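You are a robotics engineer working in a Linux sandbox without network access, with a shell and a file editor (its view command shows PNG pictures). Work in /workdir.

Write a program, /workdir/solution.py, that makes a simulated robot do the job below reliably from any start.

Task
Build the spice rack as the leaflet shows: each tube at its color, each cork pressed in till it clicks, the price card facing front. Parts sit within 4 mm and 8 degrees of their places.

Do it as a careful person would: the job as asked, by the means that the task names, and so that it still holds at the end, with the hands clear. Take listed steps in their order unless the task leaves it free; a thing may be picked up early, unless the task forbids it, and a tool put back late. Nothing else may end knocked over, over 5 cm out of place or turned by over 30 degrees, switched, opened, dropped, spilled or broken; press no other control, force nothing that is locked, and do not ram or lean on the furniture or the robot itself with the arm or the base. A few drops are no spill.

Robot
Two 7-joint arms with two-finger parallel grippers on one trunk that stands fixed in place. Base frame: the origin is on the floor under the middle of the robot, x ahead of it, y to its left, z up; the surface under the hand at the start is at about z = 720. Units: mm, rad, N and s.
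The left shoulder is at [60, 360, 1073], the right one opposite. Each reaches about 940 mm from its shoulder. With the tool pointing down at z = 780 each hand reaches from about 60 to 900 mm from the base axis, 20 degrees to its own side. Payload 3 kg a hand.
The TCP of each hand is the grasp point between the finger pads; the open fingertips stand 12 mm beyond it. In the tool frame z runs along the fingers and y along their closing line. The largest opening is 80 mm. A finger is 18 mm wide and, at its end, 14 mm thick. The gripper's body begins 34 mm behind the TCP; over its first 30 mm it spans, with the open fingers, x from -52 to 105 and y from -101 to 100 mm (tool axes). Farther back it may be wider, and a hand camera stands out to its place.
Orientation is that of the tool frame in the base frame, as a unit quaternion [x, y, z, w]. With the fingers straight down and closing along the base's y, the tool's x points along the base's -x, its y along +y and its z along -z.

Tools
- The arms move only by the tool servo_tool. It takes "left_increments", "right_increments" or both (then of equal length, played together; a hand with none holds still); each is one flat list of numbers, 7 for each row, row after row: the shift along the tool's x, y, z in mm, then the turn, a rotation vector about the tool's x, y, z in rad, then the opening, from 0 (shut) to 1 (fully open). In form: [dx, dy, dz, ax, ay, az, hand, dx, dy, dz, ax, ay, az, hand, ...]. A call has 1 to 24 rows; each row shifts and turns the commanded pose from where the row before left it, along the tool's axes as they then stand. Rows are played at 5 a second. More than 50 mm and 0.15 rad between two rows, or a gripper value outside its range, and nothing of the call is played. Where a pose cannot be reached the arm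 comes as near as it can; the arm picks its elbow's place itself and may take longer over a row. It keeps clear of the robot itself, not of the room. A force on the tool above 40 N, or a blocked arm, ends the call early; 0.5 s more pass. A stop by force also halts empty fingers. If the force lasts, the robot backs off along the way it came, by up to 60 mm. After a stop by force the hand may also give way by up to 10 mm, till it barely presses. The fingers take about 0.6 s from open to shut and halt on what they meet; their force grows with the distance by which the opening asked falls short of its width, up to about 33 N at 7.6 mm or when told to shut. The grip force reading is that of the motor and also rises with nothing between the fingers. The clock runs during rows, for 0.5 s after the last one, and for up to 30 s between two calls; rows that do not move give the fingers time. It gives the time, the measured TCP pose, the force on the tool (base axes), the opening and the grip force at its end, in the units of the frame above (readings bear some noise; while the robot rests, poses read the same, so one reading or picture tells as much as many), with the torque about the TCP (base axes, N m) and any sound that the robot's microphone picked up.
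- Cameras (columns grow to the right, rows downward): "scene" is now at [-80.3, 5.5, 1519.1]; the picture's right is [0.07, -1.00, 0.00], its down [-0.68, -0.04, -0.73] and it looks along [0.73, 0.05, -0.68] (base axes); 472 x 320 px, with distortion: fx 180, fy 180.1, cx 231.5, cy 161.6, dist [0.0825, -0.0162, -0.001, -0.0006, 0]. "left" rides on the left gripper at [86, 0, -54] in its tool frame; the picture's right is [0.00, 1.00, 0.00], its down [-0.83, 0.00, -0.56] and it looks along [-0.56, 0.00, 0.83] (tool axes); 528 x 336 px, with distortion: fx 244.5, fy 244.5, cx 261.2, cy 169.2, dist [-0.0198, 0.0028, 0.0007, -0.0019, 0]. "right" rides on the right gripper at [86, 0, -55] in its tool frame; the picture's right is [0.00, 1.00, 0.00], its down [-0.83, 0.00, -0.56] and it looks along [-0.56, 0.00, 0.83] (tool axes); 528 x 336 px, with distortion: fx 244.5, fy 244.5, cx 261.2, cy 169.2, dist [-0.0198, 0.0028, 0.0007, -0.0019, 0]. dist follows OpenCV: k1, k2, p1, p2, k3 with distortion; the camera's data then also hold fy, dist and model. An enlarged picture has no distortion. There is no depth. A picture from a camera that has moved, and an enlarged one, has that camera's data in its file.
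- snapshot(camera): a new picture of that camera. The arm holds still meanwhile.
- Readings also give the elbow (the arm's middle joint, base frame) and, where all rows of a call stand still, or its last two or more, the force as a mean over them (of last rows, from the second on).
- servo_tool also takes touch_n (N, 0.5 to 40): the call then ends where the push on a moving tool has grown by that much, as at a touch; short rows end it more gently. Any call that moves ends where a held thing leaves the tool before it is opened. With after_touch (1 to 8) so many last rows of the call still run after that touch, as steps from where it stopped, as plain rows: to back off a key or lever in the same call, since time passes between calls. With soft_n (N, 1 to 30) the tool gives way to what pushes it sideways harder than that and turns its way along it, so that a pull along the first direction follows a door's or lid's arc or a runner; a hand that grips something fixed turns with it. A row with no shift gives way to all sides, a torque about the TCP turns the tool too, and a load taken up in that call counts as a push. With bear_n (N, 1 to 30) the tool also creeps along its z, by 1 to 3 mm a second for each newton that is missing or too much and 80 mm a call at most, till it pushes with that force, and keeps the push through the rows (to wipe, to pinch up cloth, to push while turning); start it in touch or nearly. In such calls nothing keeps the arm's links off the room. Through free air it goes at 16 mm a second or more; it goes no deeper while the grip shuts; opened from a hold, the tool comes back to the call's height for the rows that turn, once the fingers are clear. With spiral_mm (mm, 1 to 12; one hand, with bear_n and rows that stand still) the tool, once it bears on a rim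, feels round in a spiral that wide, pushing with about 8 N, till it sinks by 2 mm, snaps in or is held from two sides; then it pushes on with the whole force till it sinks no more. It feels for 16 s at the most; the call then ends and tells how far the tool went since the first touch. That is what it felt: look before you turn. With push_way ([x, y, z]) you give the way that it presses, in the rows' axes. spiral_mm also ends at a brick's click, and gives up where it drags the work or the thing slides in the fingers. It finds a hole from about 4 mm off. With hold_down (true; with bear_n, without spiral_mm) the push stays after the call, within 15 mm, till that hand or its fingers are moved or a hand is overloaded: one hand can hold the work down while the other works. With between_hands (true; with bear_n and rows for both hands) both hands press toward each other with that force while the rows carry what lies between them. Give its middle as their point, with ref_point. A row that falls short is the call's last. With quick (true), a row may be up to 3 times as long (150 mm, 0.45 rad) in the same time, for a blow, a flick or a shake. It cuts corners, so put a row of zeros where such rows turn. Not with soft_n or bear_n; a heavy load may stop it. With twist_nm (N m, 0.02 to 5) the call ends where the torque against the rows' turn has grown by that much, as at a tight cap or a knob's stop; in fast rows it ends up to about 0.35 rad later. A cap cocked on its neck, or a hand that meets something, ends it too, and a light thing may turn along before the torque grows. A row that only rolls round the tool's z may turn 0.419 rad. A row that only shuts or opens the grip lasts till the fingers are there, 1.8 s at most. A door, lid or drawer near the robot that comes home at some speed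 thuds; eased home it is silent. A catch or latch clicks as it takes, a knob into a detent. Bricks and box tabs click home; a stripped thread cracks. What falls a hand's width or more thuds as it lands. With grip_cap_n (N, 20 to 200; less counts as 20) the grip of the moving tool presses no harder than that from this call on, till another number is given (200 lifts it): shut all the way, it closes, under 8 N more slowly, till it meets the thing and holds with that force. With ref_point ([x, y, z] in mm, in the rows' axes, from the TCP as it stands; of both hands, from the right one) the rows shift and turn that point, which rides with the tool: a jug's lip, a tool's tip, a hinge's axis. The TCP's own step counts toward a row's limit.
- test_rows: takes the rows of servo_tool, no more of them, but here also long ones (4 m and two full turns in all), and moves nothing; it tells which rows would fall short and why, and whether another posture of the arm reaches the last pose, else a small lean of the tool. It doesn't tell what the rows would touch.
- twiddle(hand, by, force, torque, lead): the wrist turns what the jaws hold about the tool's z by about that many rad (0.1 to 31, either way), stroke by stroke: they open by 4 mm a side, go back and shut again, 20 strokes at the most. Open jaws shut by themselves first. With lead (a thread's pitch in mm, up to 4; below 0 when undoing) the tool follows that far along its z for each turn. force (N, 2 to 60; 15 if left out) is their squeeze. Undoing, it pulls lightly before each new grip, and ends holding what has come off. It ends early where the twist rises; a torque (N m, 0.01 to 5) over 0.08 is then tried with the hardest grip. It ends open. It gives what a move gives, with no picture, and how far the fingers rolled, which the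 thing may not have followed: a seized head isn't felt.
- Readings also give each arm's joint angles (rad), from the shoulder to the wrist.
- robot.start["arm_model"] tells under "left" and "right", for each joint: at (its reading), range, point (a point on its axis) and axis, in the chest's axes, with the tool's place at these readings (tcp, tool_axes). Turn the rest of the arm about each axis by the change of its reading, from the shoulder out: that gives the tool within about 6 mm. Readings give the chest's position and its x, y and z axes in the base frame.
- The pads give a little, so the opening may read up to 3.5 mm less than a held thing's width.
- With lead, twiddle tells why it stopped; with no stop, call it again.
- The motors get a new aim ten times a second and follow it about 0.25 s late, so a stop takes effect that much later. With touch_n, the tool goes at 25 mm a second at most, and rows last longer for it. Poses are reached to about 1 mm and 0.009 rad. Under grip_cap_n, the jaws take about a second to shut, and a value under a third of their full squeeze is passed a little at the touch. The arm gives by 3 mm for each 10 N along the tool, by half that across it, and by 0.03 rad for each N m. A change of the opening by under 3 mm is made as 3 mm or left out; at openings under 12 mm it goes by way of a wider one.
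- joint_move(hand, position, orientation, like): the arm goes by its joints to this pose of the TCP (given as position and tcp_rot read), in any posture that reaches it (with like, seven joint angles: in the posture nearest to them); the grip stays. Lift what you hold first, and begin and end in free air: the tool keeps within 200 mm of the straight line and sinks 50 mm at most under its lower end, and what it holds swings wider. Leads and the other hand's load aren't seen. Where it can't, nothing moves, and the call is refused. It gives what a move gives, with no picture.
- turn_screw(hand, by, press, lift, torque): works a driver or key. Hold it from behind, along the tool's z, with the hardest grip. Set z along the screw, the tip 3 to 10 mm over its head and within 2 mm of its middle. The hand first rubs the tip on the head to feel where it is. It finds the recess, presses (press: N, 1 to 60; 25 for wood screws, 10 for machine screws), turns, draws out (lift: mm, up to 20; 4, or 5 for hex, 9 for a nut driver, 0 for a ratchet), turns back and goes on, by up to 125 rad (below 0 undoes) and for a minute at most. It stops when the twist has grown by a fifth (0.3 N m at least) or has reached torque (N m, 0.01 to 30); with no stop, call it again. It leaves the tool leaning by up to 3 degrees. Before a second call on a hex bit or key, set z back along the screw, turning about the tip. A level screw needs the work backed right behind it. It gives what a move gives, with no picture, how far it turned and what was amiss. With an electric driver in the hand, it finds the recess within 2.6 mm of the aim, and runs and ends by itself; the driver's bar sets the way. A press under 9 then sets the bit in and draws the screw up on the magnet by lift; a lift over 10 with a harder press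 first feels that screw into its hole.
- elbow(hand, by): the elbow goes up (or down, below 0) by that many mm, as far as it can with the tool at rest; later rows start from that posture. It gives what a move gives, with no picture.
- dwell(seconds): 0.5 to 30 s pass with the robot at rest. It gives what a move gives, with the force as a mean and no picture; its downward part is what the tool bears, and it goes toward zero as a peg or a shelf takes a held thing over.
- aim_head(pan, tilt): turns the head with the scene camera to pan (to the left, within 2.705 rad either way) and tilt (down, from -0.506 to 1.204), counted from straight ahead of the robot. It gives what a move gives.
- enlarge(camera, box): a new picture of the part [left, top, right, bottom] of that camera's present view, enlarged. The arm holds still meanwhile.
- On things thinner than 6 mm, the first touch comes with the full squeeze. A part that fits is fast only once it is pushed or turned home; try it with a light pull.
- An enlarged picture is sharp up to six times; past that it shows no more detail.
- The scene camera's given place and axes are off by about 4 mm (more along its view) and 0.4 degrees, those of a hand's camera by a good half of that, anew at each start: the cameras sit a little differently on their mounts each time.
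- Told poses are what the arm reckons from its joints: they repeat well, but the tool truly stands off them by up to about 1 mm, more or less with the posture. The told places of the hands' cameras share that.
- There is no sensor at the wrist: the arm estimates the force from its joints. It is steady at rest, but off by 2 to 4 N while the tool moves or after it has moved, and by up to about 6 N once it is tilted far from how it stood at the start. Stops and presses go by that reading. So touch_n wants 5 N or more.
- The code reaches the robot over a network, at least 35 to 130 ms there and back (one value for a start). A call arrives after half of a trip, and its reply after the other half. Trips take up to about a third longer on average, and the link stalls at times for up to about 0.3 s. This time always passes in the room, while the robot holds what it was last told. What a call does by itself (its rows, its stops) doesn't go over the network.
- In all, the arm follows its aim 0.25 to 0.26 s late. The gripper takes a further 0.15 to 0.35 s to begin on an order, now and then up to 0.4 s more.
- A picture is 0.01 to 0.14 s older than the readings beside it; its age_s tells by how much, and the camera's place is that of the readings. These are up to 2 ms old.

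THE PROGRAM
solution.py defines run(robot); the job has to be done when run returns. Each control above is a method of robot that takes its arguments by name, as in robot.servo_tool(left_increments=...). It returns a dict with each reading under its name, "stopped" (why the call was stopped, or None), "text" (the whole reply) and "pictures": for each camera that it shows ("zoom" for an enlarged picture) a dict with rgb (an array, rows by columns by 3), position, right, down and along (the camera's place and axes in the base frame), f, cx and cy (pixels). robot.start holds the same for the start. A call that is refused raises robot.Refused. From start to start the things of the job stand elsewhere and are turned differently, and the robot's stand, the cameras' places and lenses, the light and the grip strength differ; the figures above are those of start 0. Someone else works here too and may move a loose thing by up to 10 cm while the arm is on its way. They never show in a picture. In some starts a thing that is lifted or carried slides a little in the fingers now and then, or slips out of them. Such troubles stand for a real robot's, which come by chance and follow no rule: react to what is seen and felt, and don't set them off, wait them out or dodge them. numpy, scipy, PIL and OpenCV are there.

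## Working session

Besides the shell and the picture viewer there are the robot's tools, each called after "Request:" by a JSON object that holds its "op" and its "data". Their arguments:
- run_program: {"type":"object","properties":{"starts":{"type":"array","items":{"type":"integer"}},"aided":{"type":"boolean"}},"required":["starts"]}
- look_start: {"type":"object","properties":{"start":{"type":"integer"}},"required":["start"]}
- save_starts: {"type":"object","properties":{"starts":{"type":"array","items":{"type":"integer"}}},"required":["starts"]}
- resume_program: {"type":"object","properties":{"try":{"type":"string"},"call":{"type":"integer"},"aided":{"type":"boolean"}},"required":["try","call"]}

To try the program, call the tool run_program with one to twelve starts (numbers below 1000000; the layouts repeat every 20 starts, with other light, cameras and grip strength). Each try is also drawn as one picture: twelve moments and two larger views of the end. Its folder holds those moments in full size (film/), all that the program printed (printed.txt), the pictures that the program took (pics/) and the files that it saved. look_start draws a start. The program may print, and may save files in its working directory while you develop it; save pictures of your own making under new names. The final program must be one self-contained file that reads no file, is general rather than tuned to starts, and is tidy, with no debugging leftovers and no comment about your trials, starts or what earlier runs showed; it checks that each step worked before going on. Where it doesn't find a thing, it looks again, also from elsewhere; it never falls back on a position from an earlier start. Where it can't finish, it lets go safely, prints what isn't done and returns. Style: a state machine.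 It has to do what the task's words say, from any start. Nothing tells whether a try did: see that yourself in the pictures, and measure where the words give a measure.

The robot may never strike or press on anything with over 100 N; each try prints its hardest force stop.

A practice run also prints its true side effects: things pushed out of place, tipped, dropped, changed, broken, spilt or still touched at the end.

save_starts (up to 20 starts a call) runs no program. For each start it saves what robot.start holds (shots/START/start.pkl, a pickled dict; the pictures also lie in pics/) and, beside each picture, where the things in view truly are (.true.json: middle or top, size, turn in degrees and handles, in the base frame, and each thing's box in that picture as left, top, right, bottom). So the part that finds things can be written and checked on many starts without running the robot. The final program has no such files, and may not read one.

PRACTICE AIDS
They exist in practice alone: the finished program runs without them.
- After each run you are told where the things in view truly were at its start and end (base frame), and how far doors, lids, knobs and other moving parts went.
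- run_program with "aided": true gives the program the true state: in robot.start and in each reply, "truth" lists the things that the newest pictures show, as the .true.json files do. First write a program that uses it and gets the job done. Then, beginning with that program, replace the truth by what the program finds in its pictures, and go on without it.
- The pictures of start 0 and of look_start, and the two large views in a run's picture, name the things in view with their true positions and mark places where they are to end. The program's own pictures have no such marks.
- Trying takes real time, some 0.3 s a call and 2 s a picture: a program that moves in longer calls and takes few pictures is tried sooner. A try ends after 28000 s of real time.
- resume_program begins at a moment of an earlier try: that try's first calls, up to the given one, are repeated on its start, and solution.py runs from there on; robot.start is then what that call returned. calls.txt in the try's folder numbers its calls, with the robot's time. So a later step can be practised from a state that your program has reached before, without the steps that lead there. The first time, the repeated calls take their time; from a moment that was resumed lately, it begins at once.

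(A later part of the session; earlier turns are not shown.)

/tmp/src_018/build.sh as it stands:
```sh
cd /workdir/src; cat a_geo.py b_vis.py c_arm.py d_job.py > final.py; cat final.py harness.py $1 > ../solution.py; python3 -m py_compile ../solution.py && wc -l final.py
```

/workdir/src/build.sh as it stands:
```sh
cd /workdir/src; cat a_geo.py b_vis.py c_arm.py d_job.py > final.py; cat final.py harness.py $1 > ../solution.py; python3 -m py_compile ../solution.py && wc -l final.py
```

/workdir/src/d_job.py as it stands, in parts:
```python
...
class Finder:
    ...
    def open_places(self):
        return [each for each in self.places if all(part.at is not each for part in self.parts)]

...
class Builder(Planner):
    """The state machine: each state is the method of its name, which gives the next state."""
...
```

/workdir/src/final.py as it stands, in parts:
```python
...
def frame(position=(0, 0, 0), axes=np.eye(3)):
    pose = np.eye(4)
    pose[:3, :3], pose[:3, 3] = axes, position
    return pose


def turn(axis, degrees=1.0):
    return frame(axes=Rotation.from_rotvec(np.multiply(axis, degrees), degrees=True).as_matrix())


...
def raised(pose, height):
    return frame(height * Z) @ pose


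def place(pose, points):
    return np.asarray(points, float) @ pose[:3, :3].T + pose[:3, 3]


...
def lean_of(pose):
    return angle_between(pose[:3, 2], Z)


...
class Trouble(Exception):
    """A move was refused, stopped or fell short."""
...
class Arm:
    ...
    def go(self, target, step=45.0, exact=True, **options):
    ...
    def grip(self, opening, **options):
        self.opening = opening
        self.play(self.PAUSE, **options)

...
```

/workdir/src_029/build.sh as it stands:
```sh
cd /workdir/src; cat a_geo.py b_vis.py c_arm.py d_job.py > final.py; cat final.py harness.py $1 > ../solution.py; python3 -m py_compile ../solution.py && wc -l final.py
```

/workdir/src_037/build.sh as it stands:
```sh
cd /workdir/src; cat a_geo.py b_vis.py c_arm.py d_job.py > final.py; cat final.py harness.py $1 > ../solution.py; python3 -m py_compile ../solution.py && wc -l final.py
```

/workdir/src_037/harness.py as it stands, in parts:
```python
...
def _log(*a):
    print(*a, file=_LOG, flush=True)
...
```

View /tmp/m.png

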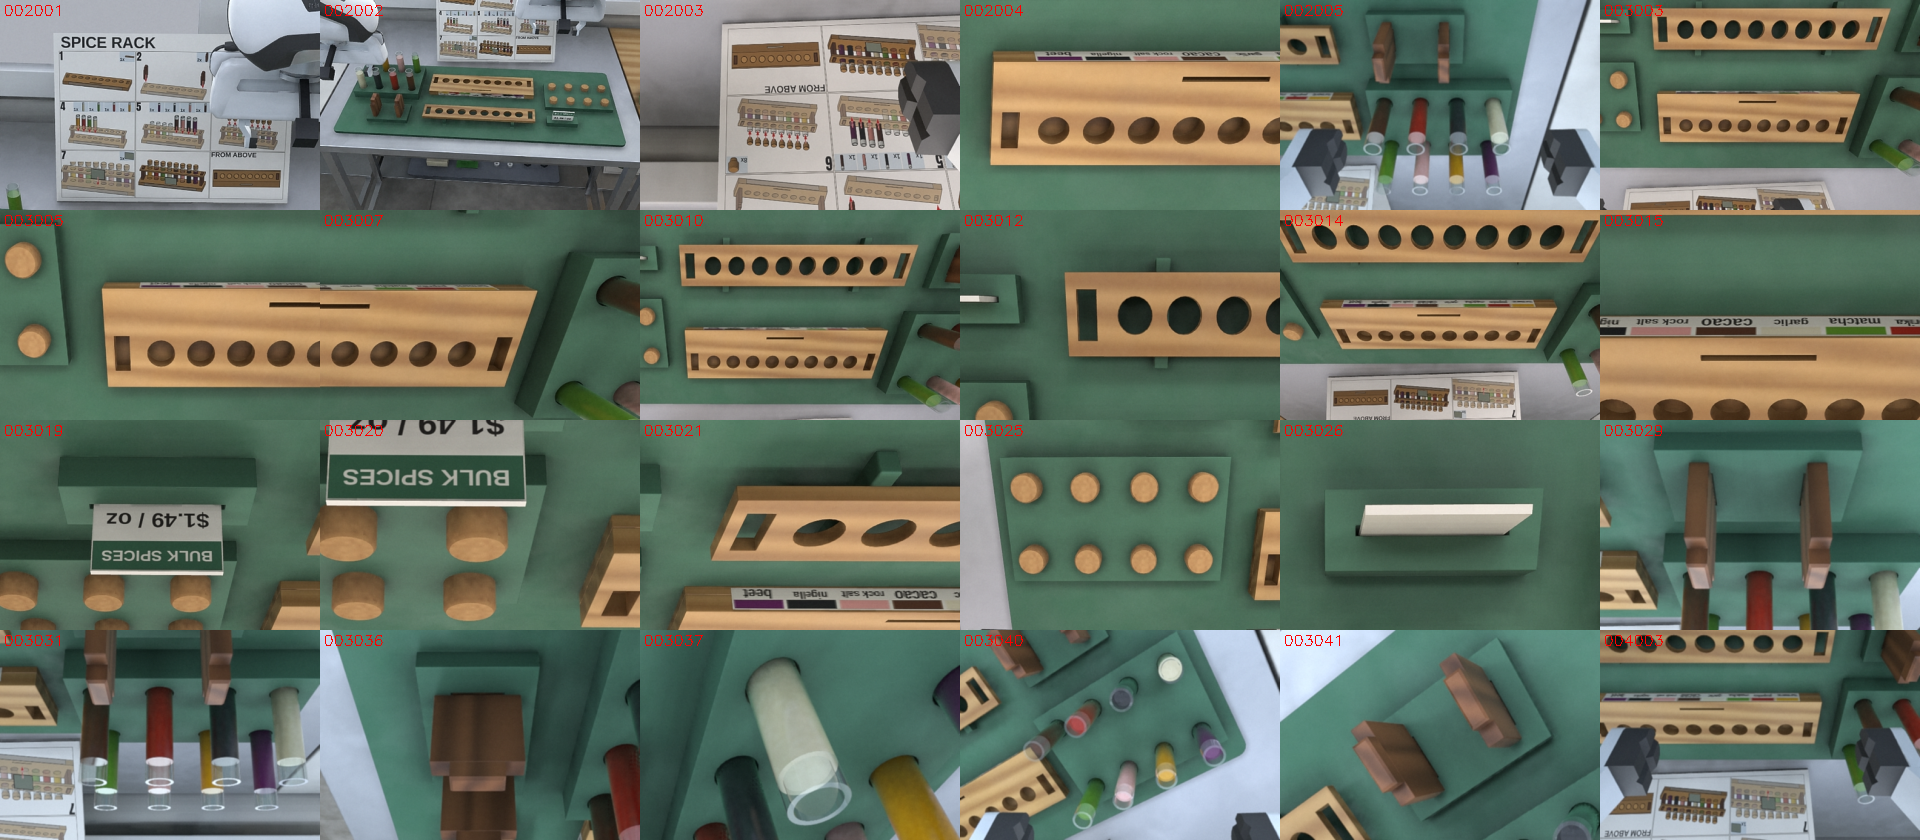

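Request:
{"op": "run_program", "data": {"starts": [106,107,108,109,110,111], "aided": false}}

```text
start 106: the program ran to its end; ended at 869 s after 518 calls; force stops 0; side effects: none; picture: runs/038_start106/film.png
truly, at the start (base frame, mm): dark rack end middle [672.0, 305.0, 767.0], turned -90.0 degrees; dark rack end middle [672.0, 375.0, 767.0], turned -90.0 degrees; holed rack rail middle [677.0, 70.0, 745.0], turned -90.0 degrees; yellow turmeric tube middle [857.0, 393.0, 779.0], turned -90.0 degrees; red paprika tube middle [767.0, 341.0, 779.0], turned -90.0 degrees; green matcha tube middle [857.0, 289.0, 779.0], turned -90.0 degrees; cream garlic tube middle [767.0, 445.0, 779.0], turned -90.0 degrees; brown cacao tube middle [767.0, 289.0, 779.0], turned -90.0 degrees; pink rock salt tube middle [857.0, 341.0, 779.0], turned -90.0 degrees; black nigella tube middle [767.0, 393.0, 779.0], turned -90.0 degrees; purple beet tube middle [857.0, 445.0, 779.0], turned -90.0 degrees; spice price card middle [667.0, -175.0, 754.0], turned -90.0 degrees; cork stopper middle [747.0, -155.0, 744.0], turned 90.0 degrees; cork stopper middle [747.0, -207.0, 744.0], turned 90.0 degrees; cork stopper middle [747.0, -259.0, 744.0], turned 90.0 degrees; cork stopper middle [747.0, -311.0, 744.0], turned 90.0 degrees
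truly, at the end (base frame, mm): dark rack end middle [824.0, -82.0, 772.0], turned -90.0 degrees; dark rack end middle [825.0, 223.0, 772.0], turned -90.0 degrees; holed rack rail middle [824.0, 70.0, 801.0], turned -90.0 degrees; yellow turmeric tube middle [823.0, 190.0, 785.0], turned -147.0 degrees; red paprika tube middle [823.0, 156.0, 785.0], turned -144.0 degrees; green matcha tube middle [824.0, 122.0, 785.0], turned -137.0 degrees; cream garlic tube middle [825.0, 87.0, 785.0], turned -151.0 degrees; brown cacao tube middle [823.0, 53.0, 785.0], turned -140.0 degrees; pink rock salt tube middle [825.0, 19.0, 785.0], turned -146.0 degrees; black nigella tube middle [823.0, -15.0, 785.0], turned -148.0 degrees; purple beet tube middle [824.0, -49.0, 785.0], turned -152.0 degrees; spice price card middle [782.0, 70.0, 760.0], turned -90.0 degrees; cork stopper middle [823.0, 190.0, 837.0], turned 65.0 degrees; cork stopper middle [824.0, 122.0, 837.0], turned 79.0 degrees; cork stopper middle [823.0, 53.0, 837.0], turned 136.0 degrees; cork stopper middle [823.0, -15.0, 837.0], turned 139.0 degrees
the rack is built

start 107: the program ran to its end; ended at 845 s after 525 calls; force stops 0; side effects: none; picture: runs/038_start107/film.png
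truly, at the start (base frame, mm): dark rack end middle [672.0, 305.0, 767.0], turned -90.0 degrees; dark rack end middle [672.0, 375.0, 767.0], turned -90.0 degrees; holed rack rail middle [677.0, 70.0, 745.0], turned -90.0 degrees; yellow turmeric tube middle [857.0, 393.0, 779.0], turned -90.0 degrees; red paprika tube middle [767.0, 341.0, 779.0], turned -90.0 degrees; green matcha tube middle [857.0, 289.0, 779.0], turned -90.0 degrees; cream garlic tube middle [767.0, 445.0, 779.0], turned -90.0 degrees; brown cacao tube middle [767.0, 289.0, 779.0], turned -90.0 degrees; pink rock salt tube middle [857.0, 341.0, 779.0], turned -90.0 degrees; black nigella tube middle [767.0, 393.0, 779.0], turned -90.0 degrees; purple beet tube middle [857.0, 445.0, 779.0], turned -90.0 degrees; spice price card middle [667.0, -175.0, 754.0], turned -90.0 degrees; cork stopper middle [747.0, -155.0, 744.0], turned 90.0 degrees; cork stopper middle [747.0, -207.0, 744.0], turned 90.0 degrees; cork stopper middle [747.0, -259.0, 744.0], turned 90.0 degrees; cork stopper middle [747.0, -311.0, 744.0], turned 90.0 degrees
truly, at the end (base frame, mm): dark rack end middle [825.0, -81.0, 772.0], turned -90.0 degrees; dark rack end middle [825.0, 223.0, 772.0], turned -90.0 degrees; holed rack rail middle [825.0, 71.0, 801.0], turned -90.0 degrees; yellow turmeric tube middle [824.0, 190.0, 785.0], turned -146.0 degrees; red paprika tube middle [824.0, 156.0, 785.0], turned -143.0 degrees; green matcha tube middle [824.0, 122.0, 785.0], turned -138.0 degrees; cream garlic tube middle [825.0, 87.0, 785.0], turned -157.0 degrees; brown cacao tube middle [825.0, 53.0, 785.0], turned -135.0 degrees; pink rock salt tube middle [825.0, 19.0, 785.0], turned -144.0 degrees; black nigella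 tube middle [824.0, -14.0, 785.0], turned -149.0 degrees; purple beet tube middle [824.0, -49.0, 785.0], turned -152.0 degrees; spice price card middle [781.0, 70.0, 760.0], turned -90.0 degrees; cork stopper middle [824.0, 190.0, 837.0], turned 65.0 degrees; cork stopper middle [825.0, 87.0, 837.0], turned 124.0 degrees; cork stopper middle [825.0, 19.0, 837.0], turned 136.0 degrees; cork stopper middle [824.0, -49.0, 837.0], turned 139.0 degrees
the rack is built

start 108: the program ran to its end; ended at 855 s after 512 calls; force stops 0; side effects: none; picture: runs/038_start108/film.png
truly, at the start (base frame, mm): dark rack end middle [672.0, 305.0, 767.0], turned -90.0 degrees; dark rack end middle [672.0, 375.0, 767.0], turned -90.0 degrees; holed rack rail middle [677.0, 70.0, 745.0], turned -90.0 degrees; yellow turmeric tube middle [857.0, 393.0, 779.0], turned -90.0 degrees; red paprika tube middle [767.0, 341.0, 779.0], turned -90.0 degrees; green matcha tube middle [857.0, 289.0, 779.0], turned -90.0 degrees; cream garlic tube middle [767.0, 445.0, 779.0], turned -90.0 degrees; brown cacao tube middle [767.0, 289.0, 779.0], turned -90.0 degrees; pink rock salt tube middle [857.0, 341.0, 779.0], turned -90.0 degrees; black nigella tube middle [767.0, 393.0, 779.0], turned -90.0 degrees; purple beet tube middle [857.0, 445.0, 779.0], turned -90.0 degrees; spice price card middle [667.0, -175.0, 754.0], turned -90.0 degrees; cork stopper middle [747.0, -155.0, 744.0], turned 90.0 degrees; cork stopper middle [747.0, -207.0, 744.0], turned 90.0 degrees; cork stopper middle [747.0, -259.0, 744.0], turned 90.0 degrees; cork stopper middle [747.0, -311.0, 744.0], turned 90.0 degrees
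truly, at the end (base frame, mm): dark rack end middle [823.0, -83.0, 772.0], turned -90.0 degrees; dark rack end middle [824.0, 221.0, 772.0], turned -90.0 degrees; holed rack rail middle [823.0, 69.0, 801.0], turned -90.0 degrees; yellow turmeric tube middle [823.0, 188.0, 785.0], turned -145.0 degrees; red paprika tube middle [823.0, 154.0, 785.0], turned -143.0 degrees; green matcha tube middle [823.0, 120.0, 785.0], turned -140.0 degrees; cream garlic tube middle [824.0, 85.0, 785.0], turned -152.0 degrees; brown cacao tube middle [823.0, 51.0, 785.0], turned -140.0 degrees; pink rock salt tube middle [822.0, 17.0, 785.0], turned -145.0 degrees; black nigella tube middle [822.0, -17.0, 785.0], turned -148.0 degrees; purple beet tube middle [822.0, -51.0, 785.0], turned -152.0 degrees; spice price card middle [782.0, 69.0, 760.0], turned -90.0 degrees; cork stopper middle [823.0, 188.0, 837.0], turned 66.0 degrees; cork stopper middle [823.0, 120.0, 837.0], turned 80.0 degrees; cork stopper middle [823.0, 51.0, 837.0], turned 135.0 degrees; cork stopper middle [822.0, -17.0, 837.0], turned 138.0 degrees
the rack is built

start 109: the program ran to its end; ended at 833 s after 518 calls; force stops 0; side effects: none; picture: runs/038_start109/film.png
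truly, at the start (base frame, mm): dark rack end middle [672.0, 305.0, 767.0], turned -90.0 degrees; dark rack end middle [672.0, 375.0, 767.0], turned -90.0 degrees; holed rack rail middle [677.0, 70.0, 745.0], turned -90.0 degrees; yellow turmeric tube middle [857.0, 393.0, 779.0], turned -90.0 degrees; red paprika tube middle [767.0, 341.0, 779.0], turned -90.0 degrees; green matcha tube middle [857.0, 289.0, 779.0], turned -90.0 degrees; cream garlic tube middle [767.0, 445.0, 779.0], turned -90.0 degrees; brown cacao tube middle [767.0, 289.0, 779.0], turned -90.0 degrees; pink rock salt tube middle [857.0, 341.0, 779.0], turned -90.0 degrees; black nigella tube middle [767.0, 393.0, 779.0], turned -90.0 degrees; purple beet tube middle [857.0, 445.0, 779.0], turned -90.0 degrees; spice price card middle [667.0, -175.0, 754.0], turned -90.0 degrees; cork stopper middle [747.0, -155.0, 744.0], turned 90.0 degrees; cork stopper middle [747.0, -207.0, 744.0], turned 90.0 degrees; cork stopper middle [747.0, -259.0, 744.0], turned 90.0 degrees; cork stopper middle [747.0, -311.0, 744.0], turned 90.0 degrees
truly, at the end (base frame, mm): dark rack end middle [825.0, -82.0, 772.0], turned -90.0 degrees; dark rack end middle [824.0, 222.0, 772.0], turned -89.0 degrees; holed rack rail middle [825.0, 71.0, 801.0], turned -90.0 degrees; yellow turmeric tube middle [823.0, 190.0, 785.0], turned -146.0 degrees; red paprika tube middle [823.0, 156.0, 785.0], turned -142.0 degrees; green matcha tube middle [824.0, 122.0, 785.0], turned -139.0 degrees; cream garlic tube middle [823.0, 87.0, 785.0], turned -152.0 degrees; brown cacao tube middle [824.0, 53.0, 785.0], turned -141.0 degrees; pink rock salt tube middle [824.0, 19.0, 785.0], turned -144.0 degrees; black nigella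 tube middle [824.0, -16.0, 785.0], turned -149.0 degrees; purple beet tube middle [824.0, -49.0, 785.0], turned -153.0 degrees; spice price card middle [782.0, 71.0, 760.0], turned -90.0 degrees; cork stopper middle [823.0, 190.0, 837.0], turned 66.0 degrees; cork stopper middle [824.0, 122.0, 837.0], turned 84.0 degrees; cork stopper middle [824.0, 19.0, 837.0], turned 135.0 degrees; cork stopper middle [824.0, -15.0, 837.0], turned 139.0 degrees
the rack is built

start 110: the program ran to its end; ended at 1224 s after 669 calls; force stops 0; side effects: none; picture: runs/038_start110/film.png
truly, at the start (base frame, mm): dark rack end middle [672.0, 305.0, 767.0], turned -90.0 degrees; dark rack end middle [672.0, 375.0, 767.0], turned -90.0 degrees; holed rack rail middle [677.0, 70.0, 745.0], turned -90.0 degrees; yellow turmeric tube middle [857.0, 393.0, 779.0], turned -90.0 degrees; red paprika tube middle [767.0, 341.0, 779.0], turned -90.0 degrees; green matcha tube middle [857.0, 289.0, 779.0], turned -90.0 degrees; cream garlic tube middle [767.0, 445.0, 779.0], turned -90.0 degrees; brown cacao tube middle [767.0, 289.0, 779.0], turned -90.0 degrees; pink rock salt tube middle [857.0, 341.0, 779.0], turned -90.0 degrees; black nigella tube middle [767.0, 393.0, 779.0], turned -90.0 degrees; purple beet tube middle [857.0, 445.0, 779.0], turned -90.0 degrees; spice price card middle [667.0, -175.0, 754.0], turned -90.0 degrees; cork stopper middle [747.0, -155.0, 744.0], turned 90.0 degrees; cork stopper middle [747.0, -207.0, 744.0], turned 90.0 degrees; cork stopper middle [747.0, -259.0, 744.0], turned 90.0 degrees; cork stopper middle [747.0, -311.0, 744.0], turned 90.0 degrees
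truly, at the end (base frame, mm): dark rack end middle [825.0, -82.0, 772.0], turned -90.0 degrees; dark rack end middle [824.0, 223.0, 772.0], turned -90.0 degrees; holed rack rail middle [824.0, 70.0, 801.0], turned -90.0 degrees; yellow turmeric tube middle [824.0, 190.0, 785.0], turned -160.0 degrees; red paprika tube middle [823.0, 154.0, 785.0], turned -143.0 degrees; green matcha tube middle [823.0, 122.0, 785.0], turned -137.0 degrees; cream garlic tube middle [824.0, 87.0, 785.0], turned -151.0 degrees; brown cacao tube middle [825.0, 52.0, 785.0], turned -140.0 degrees; pink rock salt tube middle [823.0, 19.0, 785.0], turned 147.0 degrees; black nigella tube middle [824.0, -15.0, 785.0], turned -148.0 degrees; purple beet tube middle [823.0, -49.0, 785.0], turned -156.0 degrees; spice price card middle [783.0, 71.0, 760.0], turned -90.0 degrees; cork stopper middle [824.0, 190.0, 837.0], turned 66.0 degrees; cork stopper middle [824.0, 87.0, 837.0], turned 124.0 degrees; cork stopper middle [823.0, 19.0, 837.0], turned 135.0 degrees; cork stopper middle [824.0, -15.0, 837.0], turned 138.0 degrees
carry: stopped in row 7 (left hand): the held thing left the tool; the commanded pose is now the measured one
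carry: stopped in row 5 (left hand): the held thing left the tool; the commanded pose is now the measured one
the rack is built

start 111: the program ran to its end; ended at 846 s after 515 calls; force stops 0; side effects: none; picture: runs/038_start111/film.png
truly, at the start (base frame, mm): dark rack end middle [672.0, 305.0, 767.0], turned -90.0 degrees; dark rack end middle [672.0, 375.0, 767.0], turned -90.0 degrees; holed rack rail middle [677.0, 70.0, 745.0], turned -90.0 degrees; yellow turmeric tube middle [857.0, 393.0, 779.0], turned -90.0 degrees; red paprika tube middle [767.0, 341.0, 779.0], turned -90.0 degrees; green matcha tube middle [857.0, 289.0, 779.0], turned -90.0 degrees; cream garlic tube middle [767.0, 445.0, 779.0], turned -90.0 degrees; brown cacao tube middle [767.0, 289.0, 779.0], turned -90.0 degrees; pink rock salt tube middle [857.0, 341.0, 779.0], turned -90.0 degrees; black nigella tube middle [767.0, 393.0, 779.0], turned -90.0 degrees; purple beet tube middle [857.0, 445.0, 779.0], turned -90.0 degrees; spice price card middle [667.0, -175.0, 754.0], turned -90.0 degrees; cork stopper middle [747.0, -155.0, 744.0], turned 90.0 degrees; cork stopper middle [747.0, -207.0, 744.0], turned 90.0 degrees; cork stopper middle [747.0, -259.0, 744.0], turned 90.0 degrees; cork stopper middle [747.0, -311.0, 744.0], turned 90.0 degrees
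truly, at the end (base frame, mm): dark rack end middle [824.0, -82.0, 772.0], turned -90.0 degrees; dark rack end middle [824.0, 222.0, 772.0], turned -90.0 degrees; holed rack rail middle [824.0, 70.0, 801.0], turned -90.0 degrees; yellow turmeric tube middle [823.0, 190.0, 785.0], turned -146.0 degrees; red paprika tube middle [823.0, 156.0, 785.0], turned -143.0 degrees; green matcha tube middle [823.0, 122.0, 785.0], turned -136.0 degrees; cream garlic tube middle [825.0, 87.0, 785.0], turned -151.0 degrees; brown cacao tube middle [823.0, 53.0, 785.0], turned -140.0 degrees; pink rock salt tube middle [824.0, 19.0, 785.0], turned -145.0 degrees; black nigella tube middle [825.0, -16.0, 785.0], turned -149.0 degrees; purple beet tube middle [823.0, -49.0, 785.0], turned -152.0 degrees; spice price card middle [782.0, 70.0, 760.0], turned -90.0 degrees; cork stopper middle [823.0, 190.0, 837.0], turned 65.0 degrees; cork stopper middle [825.0, 87.0, 837.0], turned 129.0 degrees; cork stopper middle [824.0, 19.0, 837.0], turned 135.0 degrees; cork stopper middle [823.0, -49.0, 837.0], turned 138.0 degrees
the rack is built
```

```bash
cd /workdir; python3 dev/sm.py 038 2>/dev/null | cut -c1-330 | sed 's/UNWIND right \[[^h]*//'
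```

```text
038_start106
cardr y71 #487: #497 h(-9,14,45) in0.1 end 868.4 calls 518
038_start107
corkr y-156 #344: h(-5,12,30) spiral[-0.8,2.7,-9.9] in-0.7 
cardr y71 #496: #506 h(-8,14,45) spiral[-1.9,0.3,-11.9] in0.8 end 844.7 calls 525
038_start108
endl y-82 #30: h(-2,18,40) spiral[-2.0,-0.4,0.4] in0.4 
cardr y70 #482: #492 h(-10,14,45) spiral[0.0,-0.6,-1.4] in-1.2 end 854.5 calls 512
038_start109
cardr y70 #489: #499 h(-10,14,45) in0.8 end 831.8 calls 518
038_start110
yellowl y189 #88: TROUBLE carry stopped in row 7 (left hand): the held thing left the tool; the commanded pose is now the measur RACK0.3 search -> CHOOSE call 119 
pinkl y19 #230: TROUBLE carry stopped in row 5 (left hand): the held thing left the tool; the commanded pose is now the measur RACK0.4 search -> CHOOSE call 264 
pinkl y119 #268: h(3,3,112) in0.7 BAD RACK0.1 search -> CHOOSE call 307 
pinkl y69 #311: h(-4,7,70) in2.3 BAD RACK0.3 search -> CHOOSE call 354 
cardr y70 #641: #651 h(-10,14,45) in0.4 end 1222.8 calls 669
038_start111
cardr y70 #485: #495 h(-9,14,45) in0.5 end 845.4 calls 515
```

```bash
cd /workdir; awk '/== pink/{f=1} /== black/{f=0} f' runs/038_start110/log.txt | grep -v "^  fit.*BASE" | cut -c1-210 | head -90
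```

```text
== pink left -> [823.5  18.6 784.2] from [857.2 340.5 777.6] grip 30 call 230 t414
  fit71 TUBE v[72] s=0.55/0.85 at [856.9 340.4 777.7] d [-0.3 -0.1  0.1] [0. 0. 0.]  0.2s
    #236 t425 l {'touch_n': 10} [853.9, 340.3, 819.7] F[-0.1, 1.2, 2.5] gap 38.2 []
    #237 t427 l {'grip_cap_n': 200} [853.8, 340.2, 819.7] F[0.0, 0.9, 2.6] gap 21.2 []
    #239 t430 l {} [853.9, 340.6, 950.1] F[-1.0, 1.7, 0.3] gap 0.0 ['stopped in row 5 (left hand): the held thing left the tool; the commanded pose is now the measured one']
  TROUBLE carry stopped in row 5 (left hand): the held thing left the tool; the commanded pose is now the measured one call 239
  recover -> CHOOSE call 241
  RACK moved 0.4 to [811.5  70.  737.2] 
  fit77 TUBE v[73, 74, 75, 76, 77, 78, 79, 80] s=0.37/0.02 at [822.1  18.6 791.2] d [-1.3 -0.4  2. ] [ 0.8 -1.9 -0. ]  0.4s
  fit78 TUBE v[73, 74, 75, 76, 77, 78, 79, 80] s=0.80/0.99 at [859.7 302.6 761.9] d [-0.3  3.   1.1] [ 8.9 -3.8  0.3]  0.2s
  fit79 TUBE v[73, 74, 75, 76, 77, 78, 79, 80] s=0.56/0.99 at [864.5 300.9 744.1] d [ 1.9  3.8 -0.7] [  6.9 -12.5   0.4]  0.2s
  fit80 TUBE v[73, 74, 75, 76, 77, 78, 79, 80] s=0.66/0.96 at [862.  287.8 762.8] d [-2.4  3.7  1.8] [ 8.7  3.7 -0.1]  0.3s
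  fit81 TUBE v[73, 74, 75, 76, 77, 78, 79, 80] s=0.67/0.95 at [861.7 288.1 764. ] d [-1.1 -3.6  1. ] [-8.9  1.9  0.4]  0.3s
  fit82 TUBE v[73, 74, 75, 76, 77, 78, 79, 80] s=0.67/0.96 at [861.9 287.9 763.2] d [-2. -3. -0.] [-9.1  3.1  0.2]  0.3s
  fit83 TUBE v[73, 74, 75, 76, 77, 78, 79, 80] s=0.55/0.99 at [867.9 301.1 729. ] d [-4.2  0.5 -0.3] [-9.  -4.4 -0.2]  0.3s
  fit84 TUBE v[73, 74, 75, 76, 77, 78, 79, 80] s=0.50/0.85 at [864.  285.1 756.7] d [-1.5  3.7  0.5] [9.2 0.7 0.2]  0.3s
  fit85 TUBE v[73, 74, 75, 76, 77, 78, 79, 80] s=0.81/0.99 at [859.6 302.8 762.7] d [-5.5  3.9  0.2] [ 8.7 -3.2  0.5]  0.3s
  STRAY pink [859.6 302.8 762.7] lean 93 head 99 
  search -> CHOOSE call 264
== pink left -> [766.7 288.8 777.7] from [859.6 302.8 762.7] grip 70 call 264 t491
  fit86 TUBE v[81, 82] s=0.49/1.00 at [858.6 302.3 765.7] d [ 3.  -1.1 -0.5] [0.8 3.3 0. ]  0.4s
  fit87 TUBE v[81, 82] s=0.83/1.00 at [861.3 285.7 765.8] d [3.  1.  2.3] [ 0.8 -4.1 -0. ]  0.3s
== pink left -> [683.4 119.2 759.3] from [861.3 285.7 765.8] grip 112 call 268 t515
  fit88 TUBE v[83, 84] s=0.81/1.00 at [861.1 286.4 765.4] d [-0.4  0.1 -0.7] [0.1 0.1 0. ]  0.3s
  fit89 TUBE v[83, 84] s=0.50/1.00 at [858.4 302.1 768.2] d [ 2.4 -0.2  1.7] [-0.5 -6.2  0. ]  0.3s
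    #273 t523 l {'touch_n': 10} [860.9, 286.9, 771.4] F[-1.4, -0.3, -1.0] gap 38.2 []
    #274 t524 l {'grip_cap_n': 200} [860.9, 286.9, 770.2] F[-2.1, 0.2, -0.7] gap 20.9 []
  fit90 TUBE v[85, 86] s=0.61/1.00 at [682.1 119.1 787.1] d [ 1.7  0.1 -2.8] [-0. -0.  0.]  0.4s
  fit91 TUBE v[85, 86] s=0.62/1.00 at [681.9 119.  786.7] d [ 1.9  0.  -2.5] [-0.  -0.9 -0. ]  0.3s
  hold [3.4 0.1 3. ] pitch 112.0 -> INSERT
    #281 t536 l {'touch_n': 12} [686.8, 118.7, 767.6] F[-1.0, 0.4, -0.5] gap 20.9 []
    #285 t539 l {'touch_n': 7.0} [686.7, 119.1, 762.9] F[0.1, 0.4, 0.4] gap 20.9 []
  insert -> RELEASE short 0.7 clicked False 
  verify BAD
  RACK moved 0.1 to [811.6  70.  737.2] 
  fit97 TUBE v[87, 88, 89, 90, 91, 92, 93, 94] s=0.21/0.03 at [822.4  19.2 789.7] d [-1.1  0.3  0.5] [ 1.2 -1.1 -0. ]  0.5s
  fit98 TUBE v[87, 88, 89, 90, 91, 92, 93, 94] s=0.74/0.97 at [662.1 120.3 738.9] d [-0.2 -0.8 -1.9] [-0.5 -0.9  0. ]  0.6s
  fit99 TUBE v[87, 88, 89, 90, 91, 92, 93, 94] s=0.74/0.97 at [662.1 120.3 739. ] d [-7.2  0.2  1.1] [-0.5 -0.8  0. ]  0.6s
  fit100 TUBE v[87, 88, 89, 90, 91, 92, 93, 94] s=0.56/0.98 at [676.6 120.2 739.1] d [-0.1  0.9 -1.6] [-0.4  0.1  0. ]  0.6s
  fit101 TUBE v[87, 88, 89, 90, 91, 92, 93, 94] s=0.56/0.98 at [676.6 120.2 739.1] d [-7.  -0.1 -1.6] [-0.4  0.1  0. ]  0.6s
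  fit102 TUBE v[87, 88, 89, 90, 91, 92, 93, 94] s=0.65/0.98 at [677.1 120.2 739.2] d [ 0.  -0.9  5.1] [-0.5 -0.   0. ]  0.6s
  fit103 TUBE v[87, 88, 89, 90, 91, 92, 93, 94] s=0.46/0.37 at [633.4 120.5 739.5] d [ 0.4 -0.6  1.8] [-0.3  0.4  0. ]  0.5s
  fit104 TUBE v[87, 88, 89, 90, 91, 92, 93, 94] s=0.27/0.50 at [699.8 120.5 785.4] d [-1.9 -0.6  1.2] [0. 0. 0.]  0.2s
  fit105 TUBE v[87, 88, 89, 90, 91, 92, 93, 94] s=0.38/0.98 at [661.3 120.3 739.2] d [0.1 0.8 2.1] [-0.6  0.2 -0. ]  0.7s
  STRAY pink [662.1 120.3 738.9] lean 91 head 180 
  search -> CHOOSE call 307
== pink right -> [823.5  19.  784.2] from [662.1 120.3 738.9] grip 45 call 307 t581
  fit106 TUBE v[95, 96] s=0.57/0.99 at [661.8 119.9 740.9] d [ 1.9 -0.4  0.2] [0.1 0.9 0. ]  0.5s
  fit107 TUBE v[95, 96] s=0.70/1.00 at [676.1 119.9 740.9] d [ 1.9  0.3 -1. ] [ 0.1 -1.  -0. ]  0.3s
== pink left -> [669.1  69.2 739.2] from [676.1 119.9 740.9] grip 70 call 311 t610
  fit108 TUBE v[97, 98] s=0.66/1.00 at [675.3 119.7 741.2] d [ 0.4  0.1 -0.8] [-0.  -0.1 -0. ]  0.5s
  fit109 TUBE v[97, 98] s=0.54/1.00 at [661.3 119.9 741.2] d [ 0.3 -0.1 -0.3] [-0.2 -0.3  0. ]  0.3s
    #319 t629 l {'touch_n': 10} [675.0, 119.8, 747.2] F[-0.2, 2.0, 0.0] gap 37.8 []
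    #320 t630 l {'grip_cap_n': 200} [675.1, 119.7, 747.4] F[-1.2, 2.1, 0.5] gap 20.9 []
  fit110 TUBE v[99, 100] s=0.47/0.97 at [667.3  69.3 762. ] d [-1.7 -0.   1.1] [ 0. -0. -0.]  0.3s
  fit111 TUBE v[99, 100] s=0.48/0.97 at [667.3  69.3 762. ] d [-1.7 -0.   1.2] [ 0.  -0.1 -0. ]  0.2s
  hold [-4.  -0.   6.7] pitch 70.0 -> INSERT
    #328 t645 l {'touch_n': 12} [670.2, 69.7, 752.0] F[-0.9, 2.9, 1.7] gap 20.9 []
    #332 t648 l {'touch_n': 7.0} [671.6, 68.8, 749.1] F[-1.4, 0.9, 0.9] gap 20.9 []
  insert -> RELEASE short 2.3 clicked False 
  verify BAD
  RACK moved 0.3 to [811.5  70.3 737.2] 
  fit117 TUBE v[101, 102, 103, 104, 105, 106, 107, 108] s=0.38/0.02 at [821.8  19.3 789.4] d [-1.7  0.   0.2] [ 1.  -1.4  0. ]  0.4s
  fit118 TUBE v[101, 102, 103, 104, 105, 106, 107, 108] s=0.73/0.99 at [670.7  69.1 740.2] d [-1.9 -0.   0.5] [ 0.  -0.2  0. ]  0.5s
  fit119 TUBE v[101, 102, 103, 104, 105, 106, 107, 108] s=0.73/0.99 at [670.7  69.1 740.4] d [-5.8 -0.   1.5] [-0.1 -0.5  0. ]  0.5s
  fit120 TUBE v[101, 102, 103, 104, 105, 106, 107, 108] s=0.63/1.00 at [685.5  69.1 740.1] d [-2.  -0.  -0.7] [0.  0.2 0. ]  0.5s
  fit121 TUBE v[101, 102, 103, 104, 105, 106, 107, 108] s=0.63/1.00 at [685.3  69.1 739.9] d [-6.3 -0.  -1.9] [ 0. -0.  0.]  0.5s
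  fit122 TUBE v[101, 102, 103, 104, 105, 106, 107, 108] s=0.31/1.00 at [668.8  64.7 735.1] d [-4.1  2.3  0.5] [8.6 6.4 0.2]  0.5s
  fit123 TUBE v[101, 102, 103, 104, 105, 106, 107, 108] s=0.36/0.99 at [669.2  72.7 736.2] d [-2.9 -3.1  0.3] [-9.6  6.4 -0.2]  0.5s
  fit124 TUBE v[101, 102, 103, 104, 105, 106, 107, 108] s=0.44/1.00 at [670.   66.6 739.1] d [-7.1  3.2  3.8] [12.8 -0.5 -0.6]  0.5s
  fit125 TUBE v[101, 102, 103, 104, 105, 106, 107, 108] s=0.47/0.99 at [670.2  71.1 740. ] d [-6.1 -3.7  3.6] [-13.   -0.6   0.3]  0.5s
  STRAY pink [670.7  69.1 740.2] lean 90 head -180 
  search -> CHOOSE call 354
== pink right -> [823.5  19.2 784.2] from [670.7  69.1 740.2] grip 45 call 354 t693
  fit126 TUBE v[109, 110] s=0.59/0.99 at [668.9  68.8 739.6] d [-0.6 -0.3  1.8] [ 0.   0.2 -0. ]  0.5s
  fit127 TUBE v[109, 110] s=0.58/1.00 at [684.2  68.8 739.6] d [-0.6  0.3 -1.5] [-0.  -0.3  0. ]  0.3s
    #360 t724 r {'touch_n': 10} [627.2, 68.7, 745.3] F[-1.7, 1.8, -2.1] gap 38.2 []
    #361 t725 r {'grip_cap_n': 200} [626.3, 68.5, 745.1] F[-1.9, 1.9, -2.6] gap 20.9 []
  fit129 TUBE v[112, 113] s=0.43/0.96 at [825.   20.9 876.9] d [ 0.4 -0.   3.1] [ 0. -0. -0.]  0.4s
  fit130 TUBE v[112, 113] s=0.55/0.94 at [824.8  20.8 875.3] d [ 4.  -0.   2.5] [-0.  -3.8  0. ]  0.4s
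  hold [27.1 -0.  37.5] pitch 41.2 -> INSERT
    #369 t738 r {'touch_n': 12} [820.2, 16.8, 905.1] F[-2.0, 0.3, -2.2] gap 20.9 []
    #373 t746 r {'touch_n': 7.0} [820.9, 16.5, 835.8] F[-1.6, 1.0, -2.9] gap 20.9 []
    #374 t747 r {'touch_n': 7.0} [820.9, 16.4, 828.9] F[-2.9, 1.3, 0.0] gap 20.9 []
  insert -> RELEASE short -1.4 clicked False 
  fit131 TUBE v[114, 115] s=0.56/0.83 at [824.   19.7 783.9] d [ 0.5  0.4 -5.3] [-0.  0.  0.]  0.4s
  verify OK
```

```bash
cd /workdir; for d in runs/0[123]*; do [ -f $d/log.txt ] || continue; grep -q INJECT $d/log.txt && continue; awk -v d=$(basename $d) '/^==/{p=$2" "$3} /TROUBLE/{print d, p, substr($0,11,70)}' $d/log.txt; done | grep -v "^03[1-6]" | cut -c1-130; ls runs | tr '\n' ' '
```

```text
013_start1 cork right insert the right hand does not reach [ 741. -157.  768.] call 376
017_start7 cork left grasp the fingers met something at the cork call 365
017_start7 cork left grasp the fingers met something at the cork call 392
017_start7 cork left grasp the fingers met something at the cork call 421
017_start7 cork left grasp the fingers met something at the cork call 467
017_start8 cork right grasp the fingers met something at the cork call 342
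017_start8 cork left grasp the fingers met something at the cork call 368
017_start8 cork left grasp the fingers met something at the cork call 397
017_start8 cork left grasp the fingers met something at the cork call 422
017_start8 cork left grasp the fingers met something at the cork call 474
023_start14 cork right carry stopped in row 4 (right hand): the held thing left the tool; the
023_start15 cork left grasp the fingers met something at the cork call 786
023_start15 cork left grasp the fingers met something at the cork call 792
023_start15 cork left grasp the fingers met something at the cork call 798
023_start15 cork left grasp the fingers met something at the cork call 804
023_start15 cork left grasp the fingers met something at the cork call 810
024_start17 green left carry stopped in row 6 (left hand): the held thing left the tool; the 
024_start23 brown left carry stopped in row 7 (left hand): the held thing left the tool; the 
025_start1 yellow left E yellow stopped in row 4 (left hand): the held thing left the tool; t
037_start101 cork right carry stopped in row 5 (right hand): the held thing left the tool; the
037_start102 rail left carry stopped in row 4 (left hand): the held thing left the tool; the 
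037_start102 cork left carry stopped in row 5 (left hand): the held thing left the tool; the 
038_start110 yellow left carry stopped in row 7 (left hand): the held thing left the tool; the 
038_start110 pink left carry stopped in row 5 (left hand): the held thing left the tool; the 
002_start0 003_start0 004_start0 005_start0 006_start0 007_start0 008_start0 008_start1 009_start0 010_start0 010_start1 010_start2 010_start3 010_start4 010_start5 011_start0 012_start1 012_start6 013_start0 013_start1 013_start2 014_start0 015_start1 016_start1 017_start7 017_start8 018_start10 018_start9 021_start11 021_start12 021_start13 021_start14 021_start15 021_start16 022_start10 023_start11 023_start12 023_start13 023_start14 023_start15 023_start16 024_start17 024_start18 024_start19 024_start20 024_start21 024_start22 024_start23 024_start24 024_start25 024_start26 024_start27 024_start28 025_start1 025_start2 025_start3 026_start1 027_start1 028_start1 029_start18 029_start19 029_start20 029_start24 029_start25 029_start26 030_start27 030_start28 030_start29 030_start30 030_start31 030_start32 031_start28 032_start28 033_start29 034_start29 035_start29 036_start29 037_start100 037_start101 037_start102 037_start103 037_start104 037_start105 038_start106 038_start107 038_start108 038_start109 038_start110 038_start111 
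```

```bash
cd /workdir; grep -h memory runs/038*/log.txt | tr '\n' ' '; for d in runs/03[78]*; do grep "fit.*BASE" $d/log.txt | tail -2 | grep -o "s=[0-9.]*" | tr '\n' ' '; done; echo; cat > src/x_inj.py <<'EOF'

MOST_TROUBLES = 8
_carry = Builder.carry
def _carry2(self):
    job = self.job
    if "rng" not in _G:
        _G["rng"] = r = np.random.default_rng(int(abs(np.asarray(self.link.robot.start["pictures"]["scene"]["rgb"], float).sum())) % 2**31)
        _G["when"] = {3 + int(r.integers(8)), *(11 + r.choice(8, 2, replace=False)).tolist()}
    done, r = 20 - len(self.open_places()), _G["rng"]
    if done in _G["when"] and not job.misses and lean_of(job.pick) < 20:
        _G["when"].discard(done)
        up, off = job.part.sunk + r.uniform(15, 45), place(turn(Z, r.uniform(0, 360)), r.uniform(4, 8) * X)
        job.arm.go(raised(job.arm.aim, job.part.sunk + 8), 8)
        job.arm.go(frame(off + (up - job.part.sunk - 8) * Z) @ job.arm.aim, 8)
        _log("  INJECT", job.part.name, round(up), off)
        job.arm.grip(job.part.kind.width + 12); raise Trouble("lost")
    return _carry(self)
Builder.carry = _carry2
EOF
sh src/build.sh x_inj.py
```

```text
memory 331 memory 345 memory 315 memory 329 memory 362 memory 330 s=0.64 s=0.75 s=0.59 s=0.71 s=0.63 s=0.76 s=0.63 s=0.75 s=0.64 s=0.72 s=0.63 s=0.77 s=0.62 s=0.76 s=0.63 s=0.78 s=0.62 s=0.71 s=0.63 s=0.71 s=0.63 s=0.76 s=0.63 s=0.77 
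1581 final.py
```

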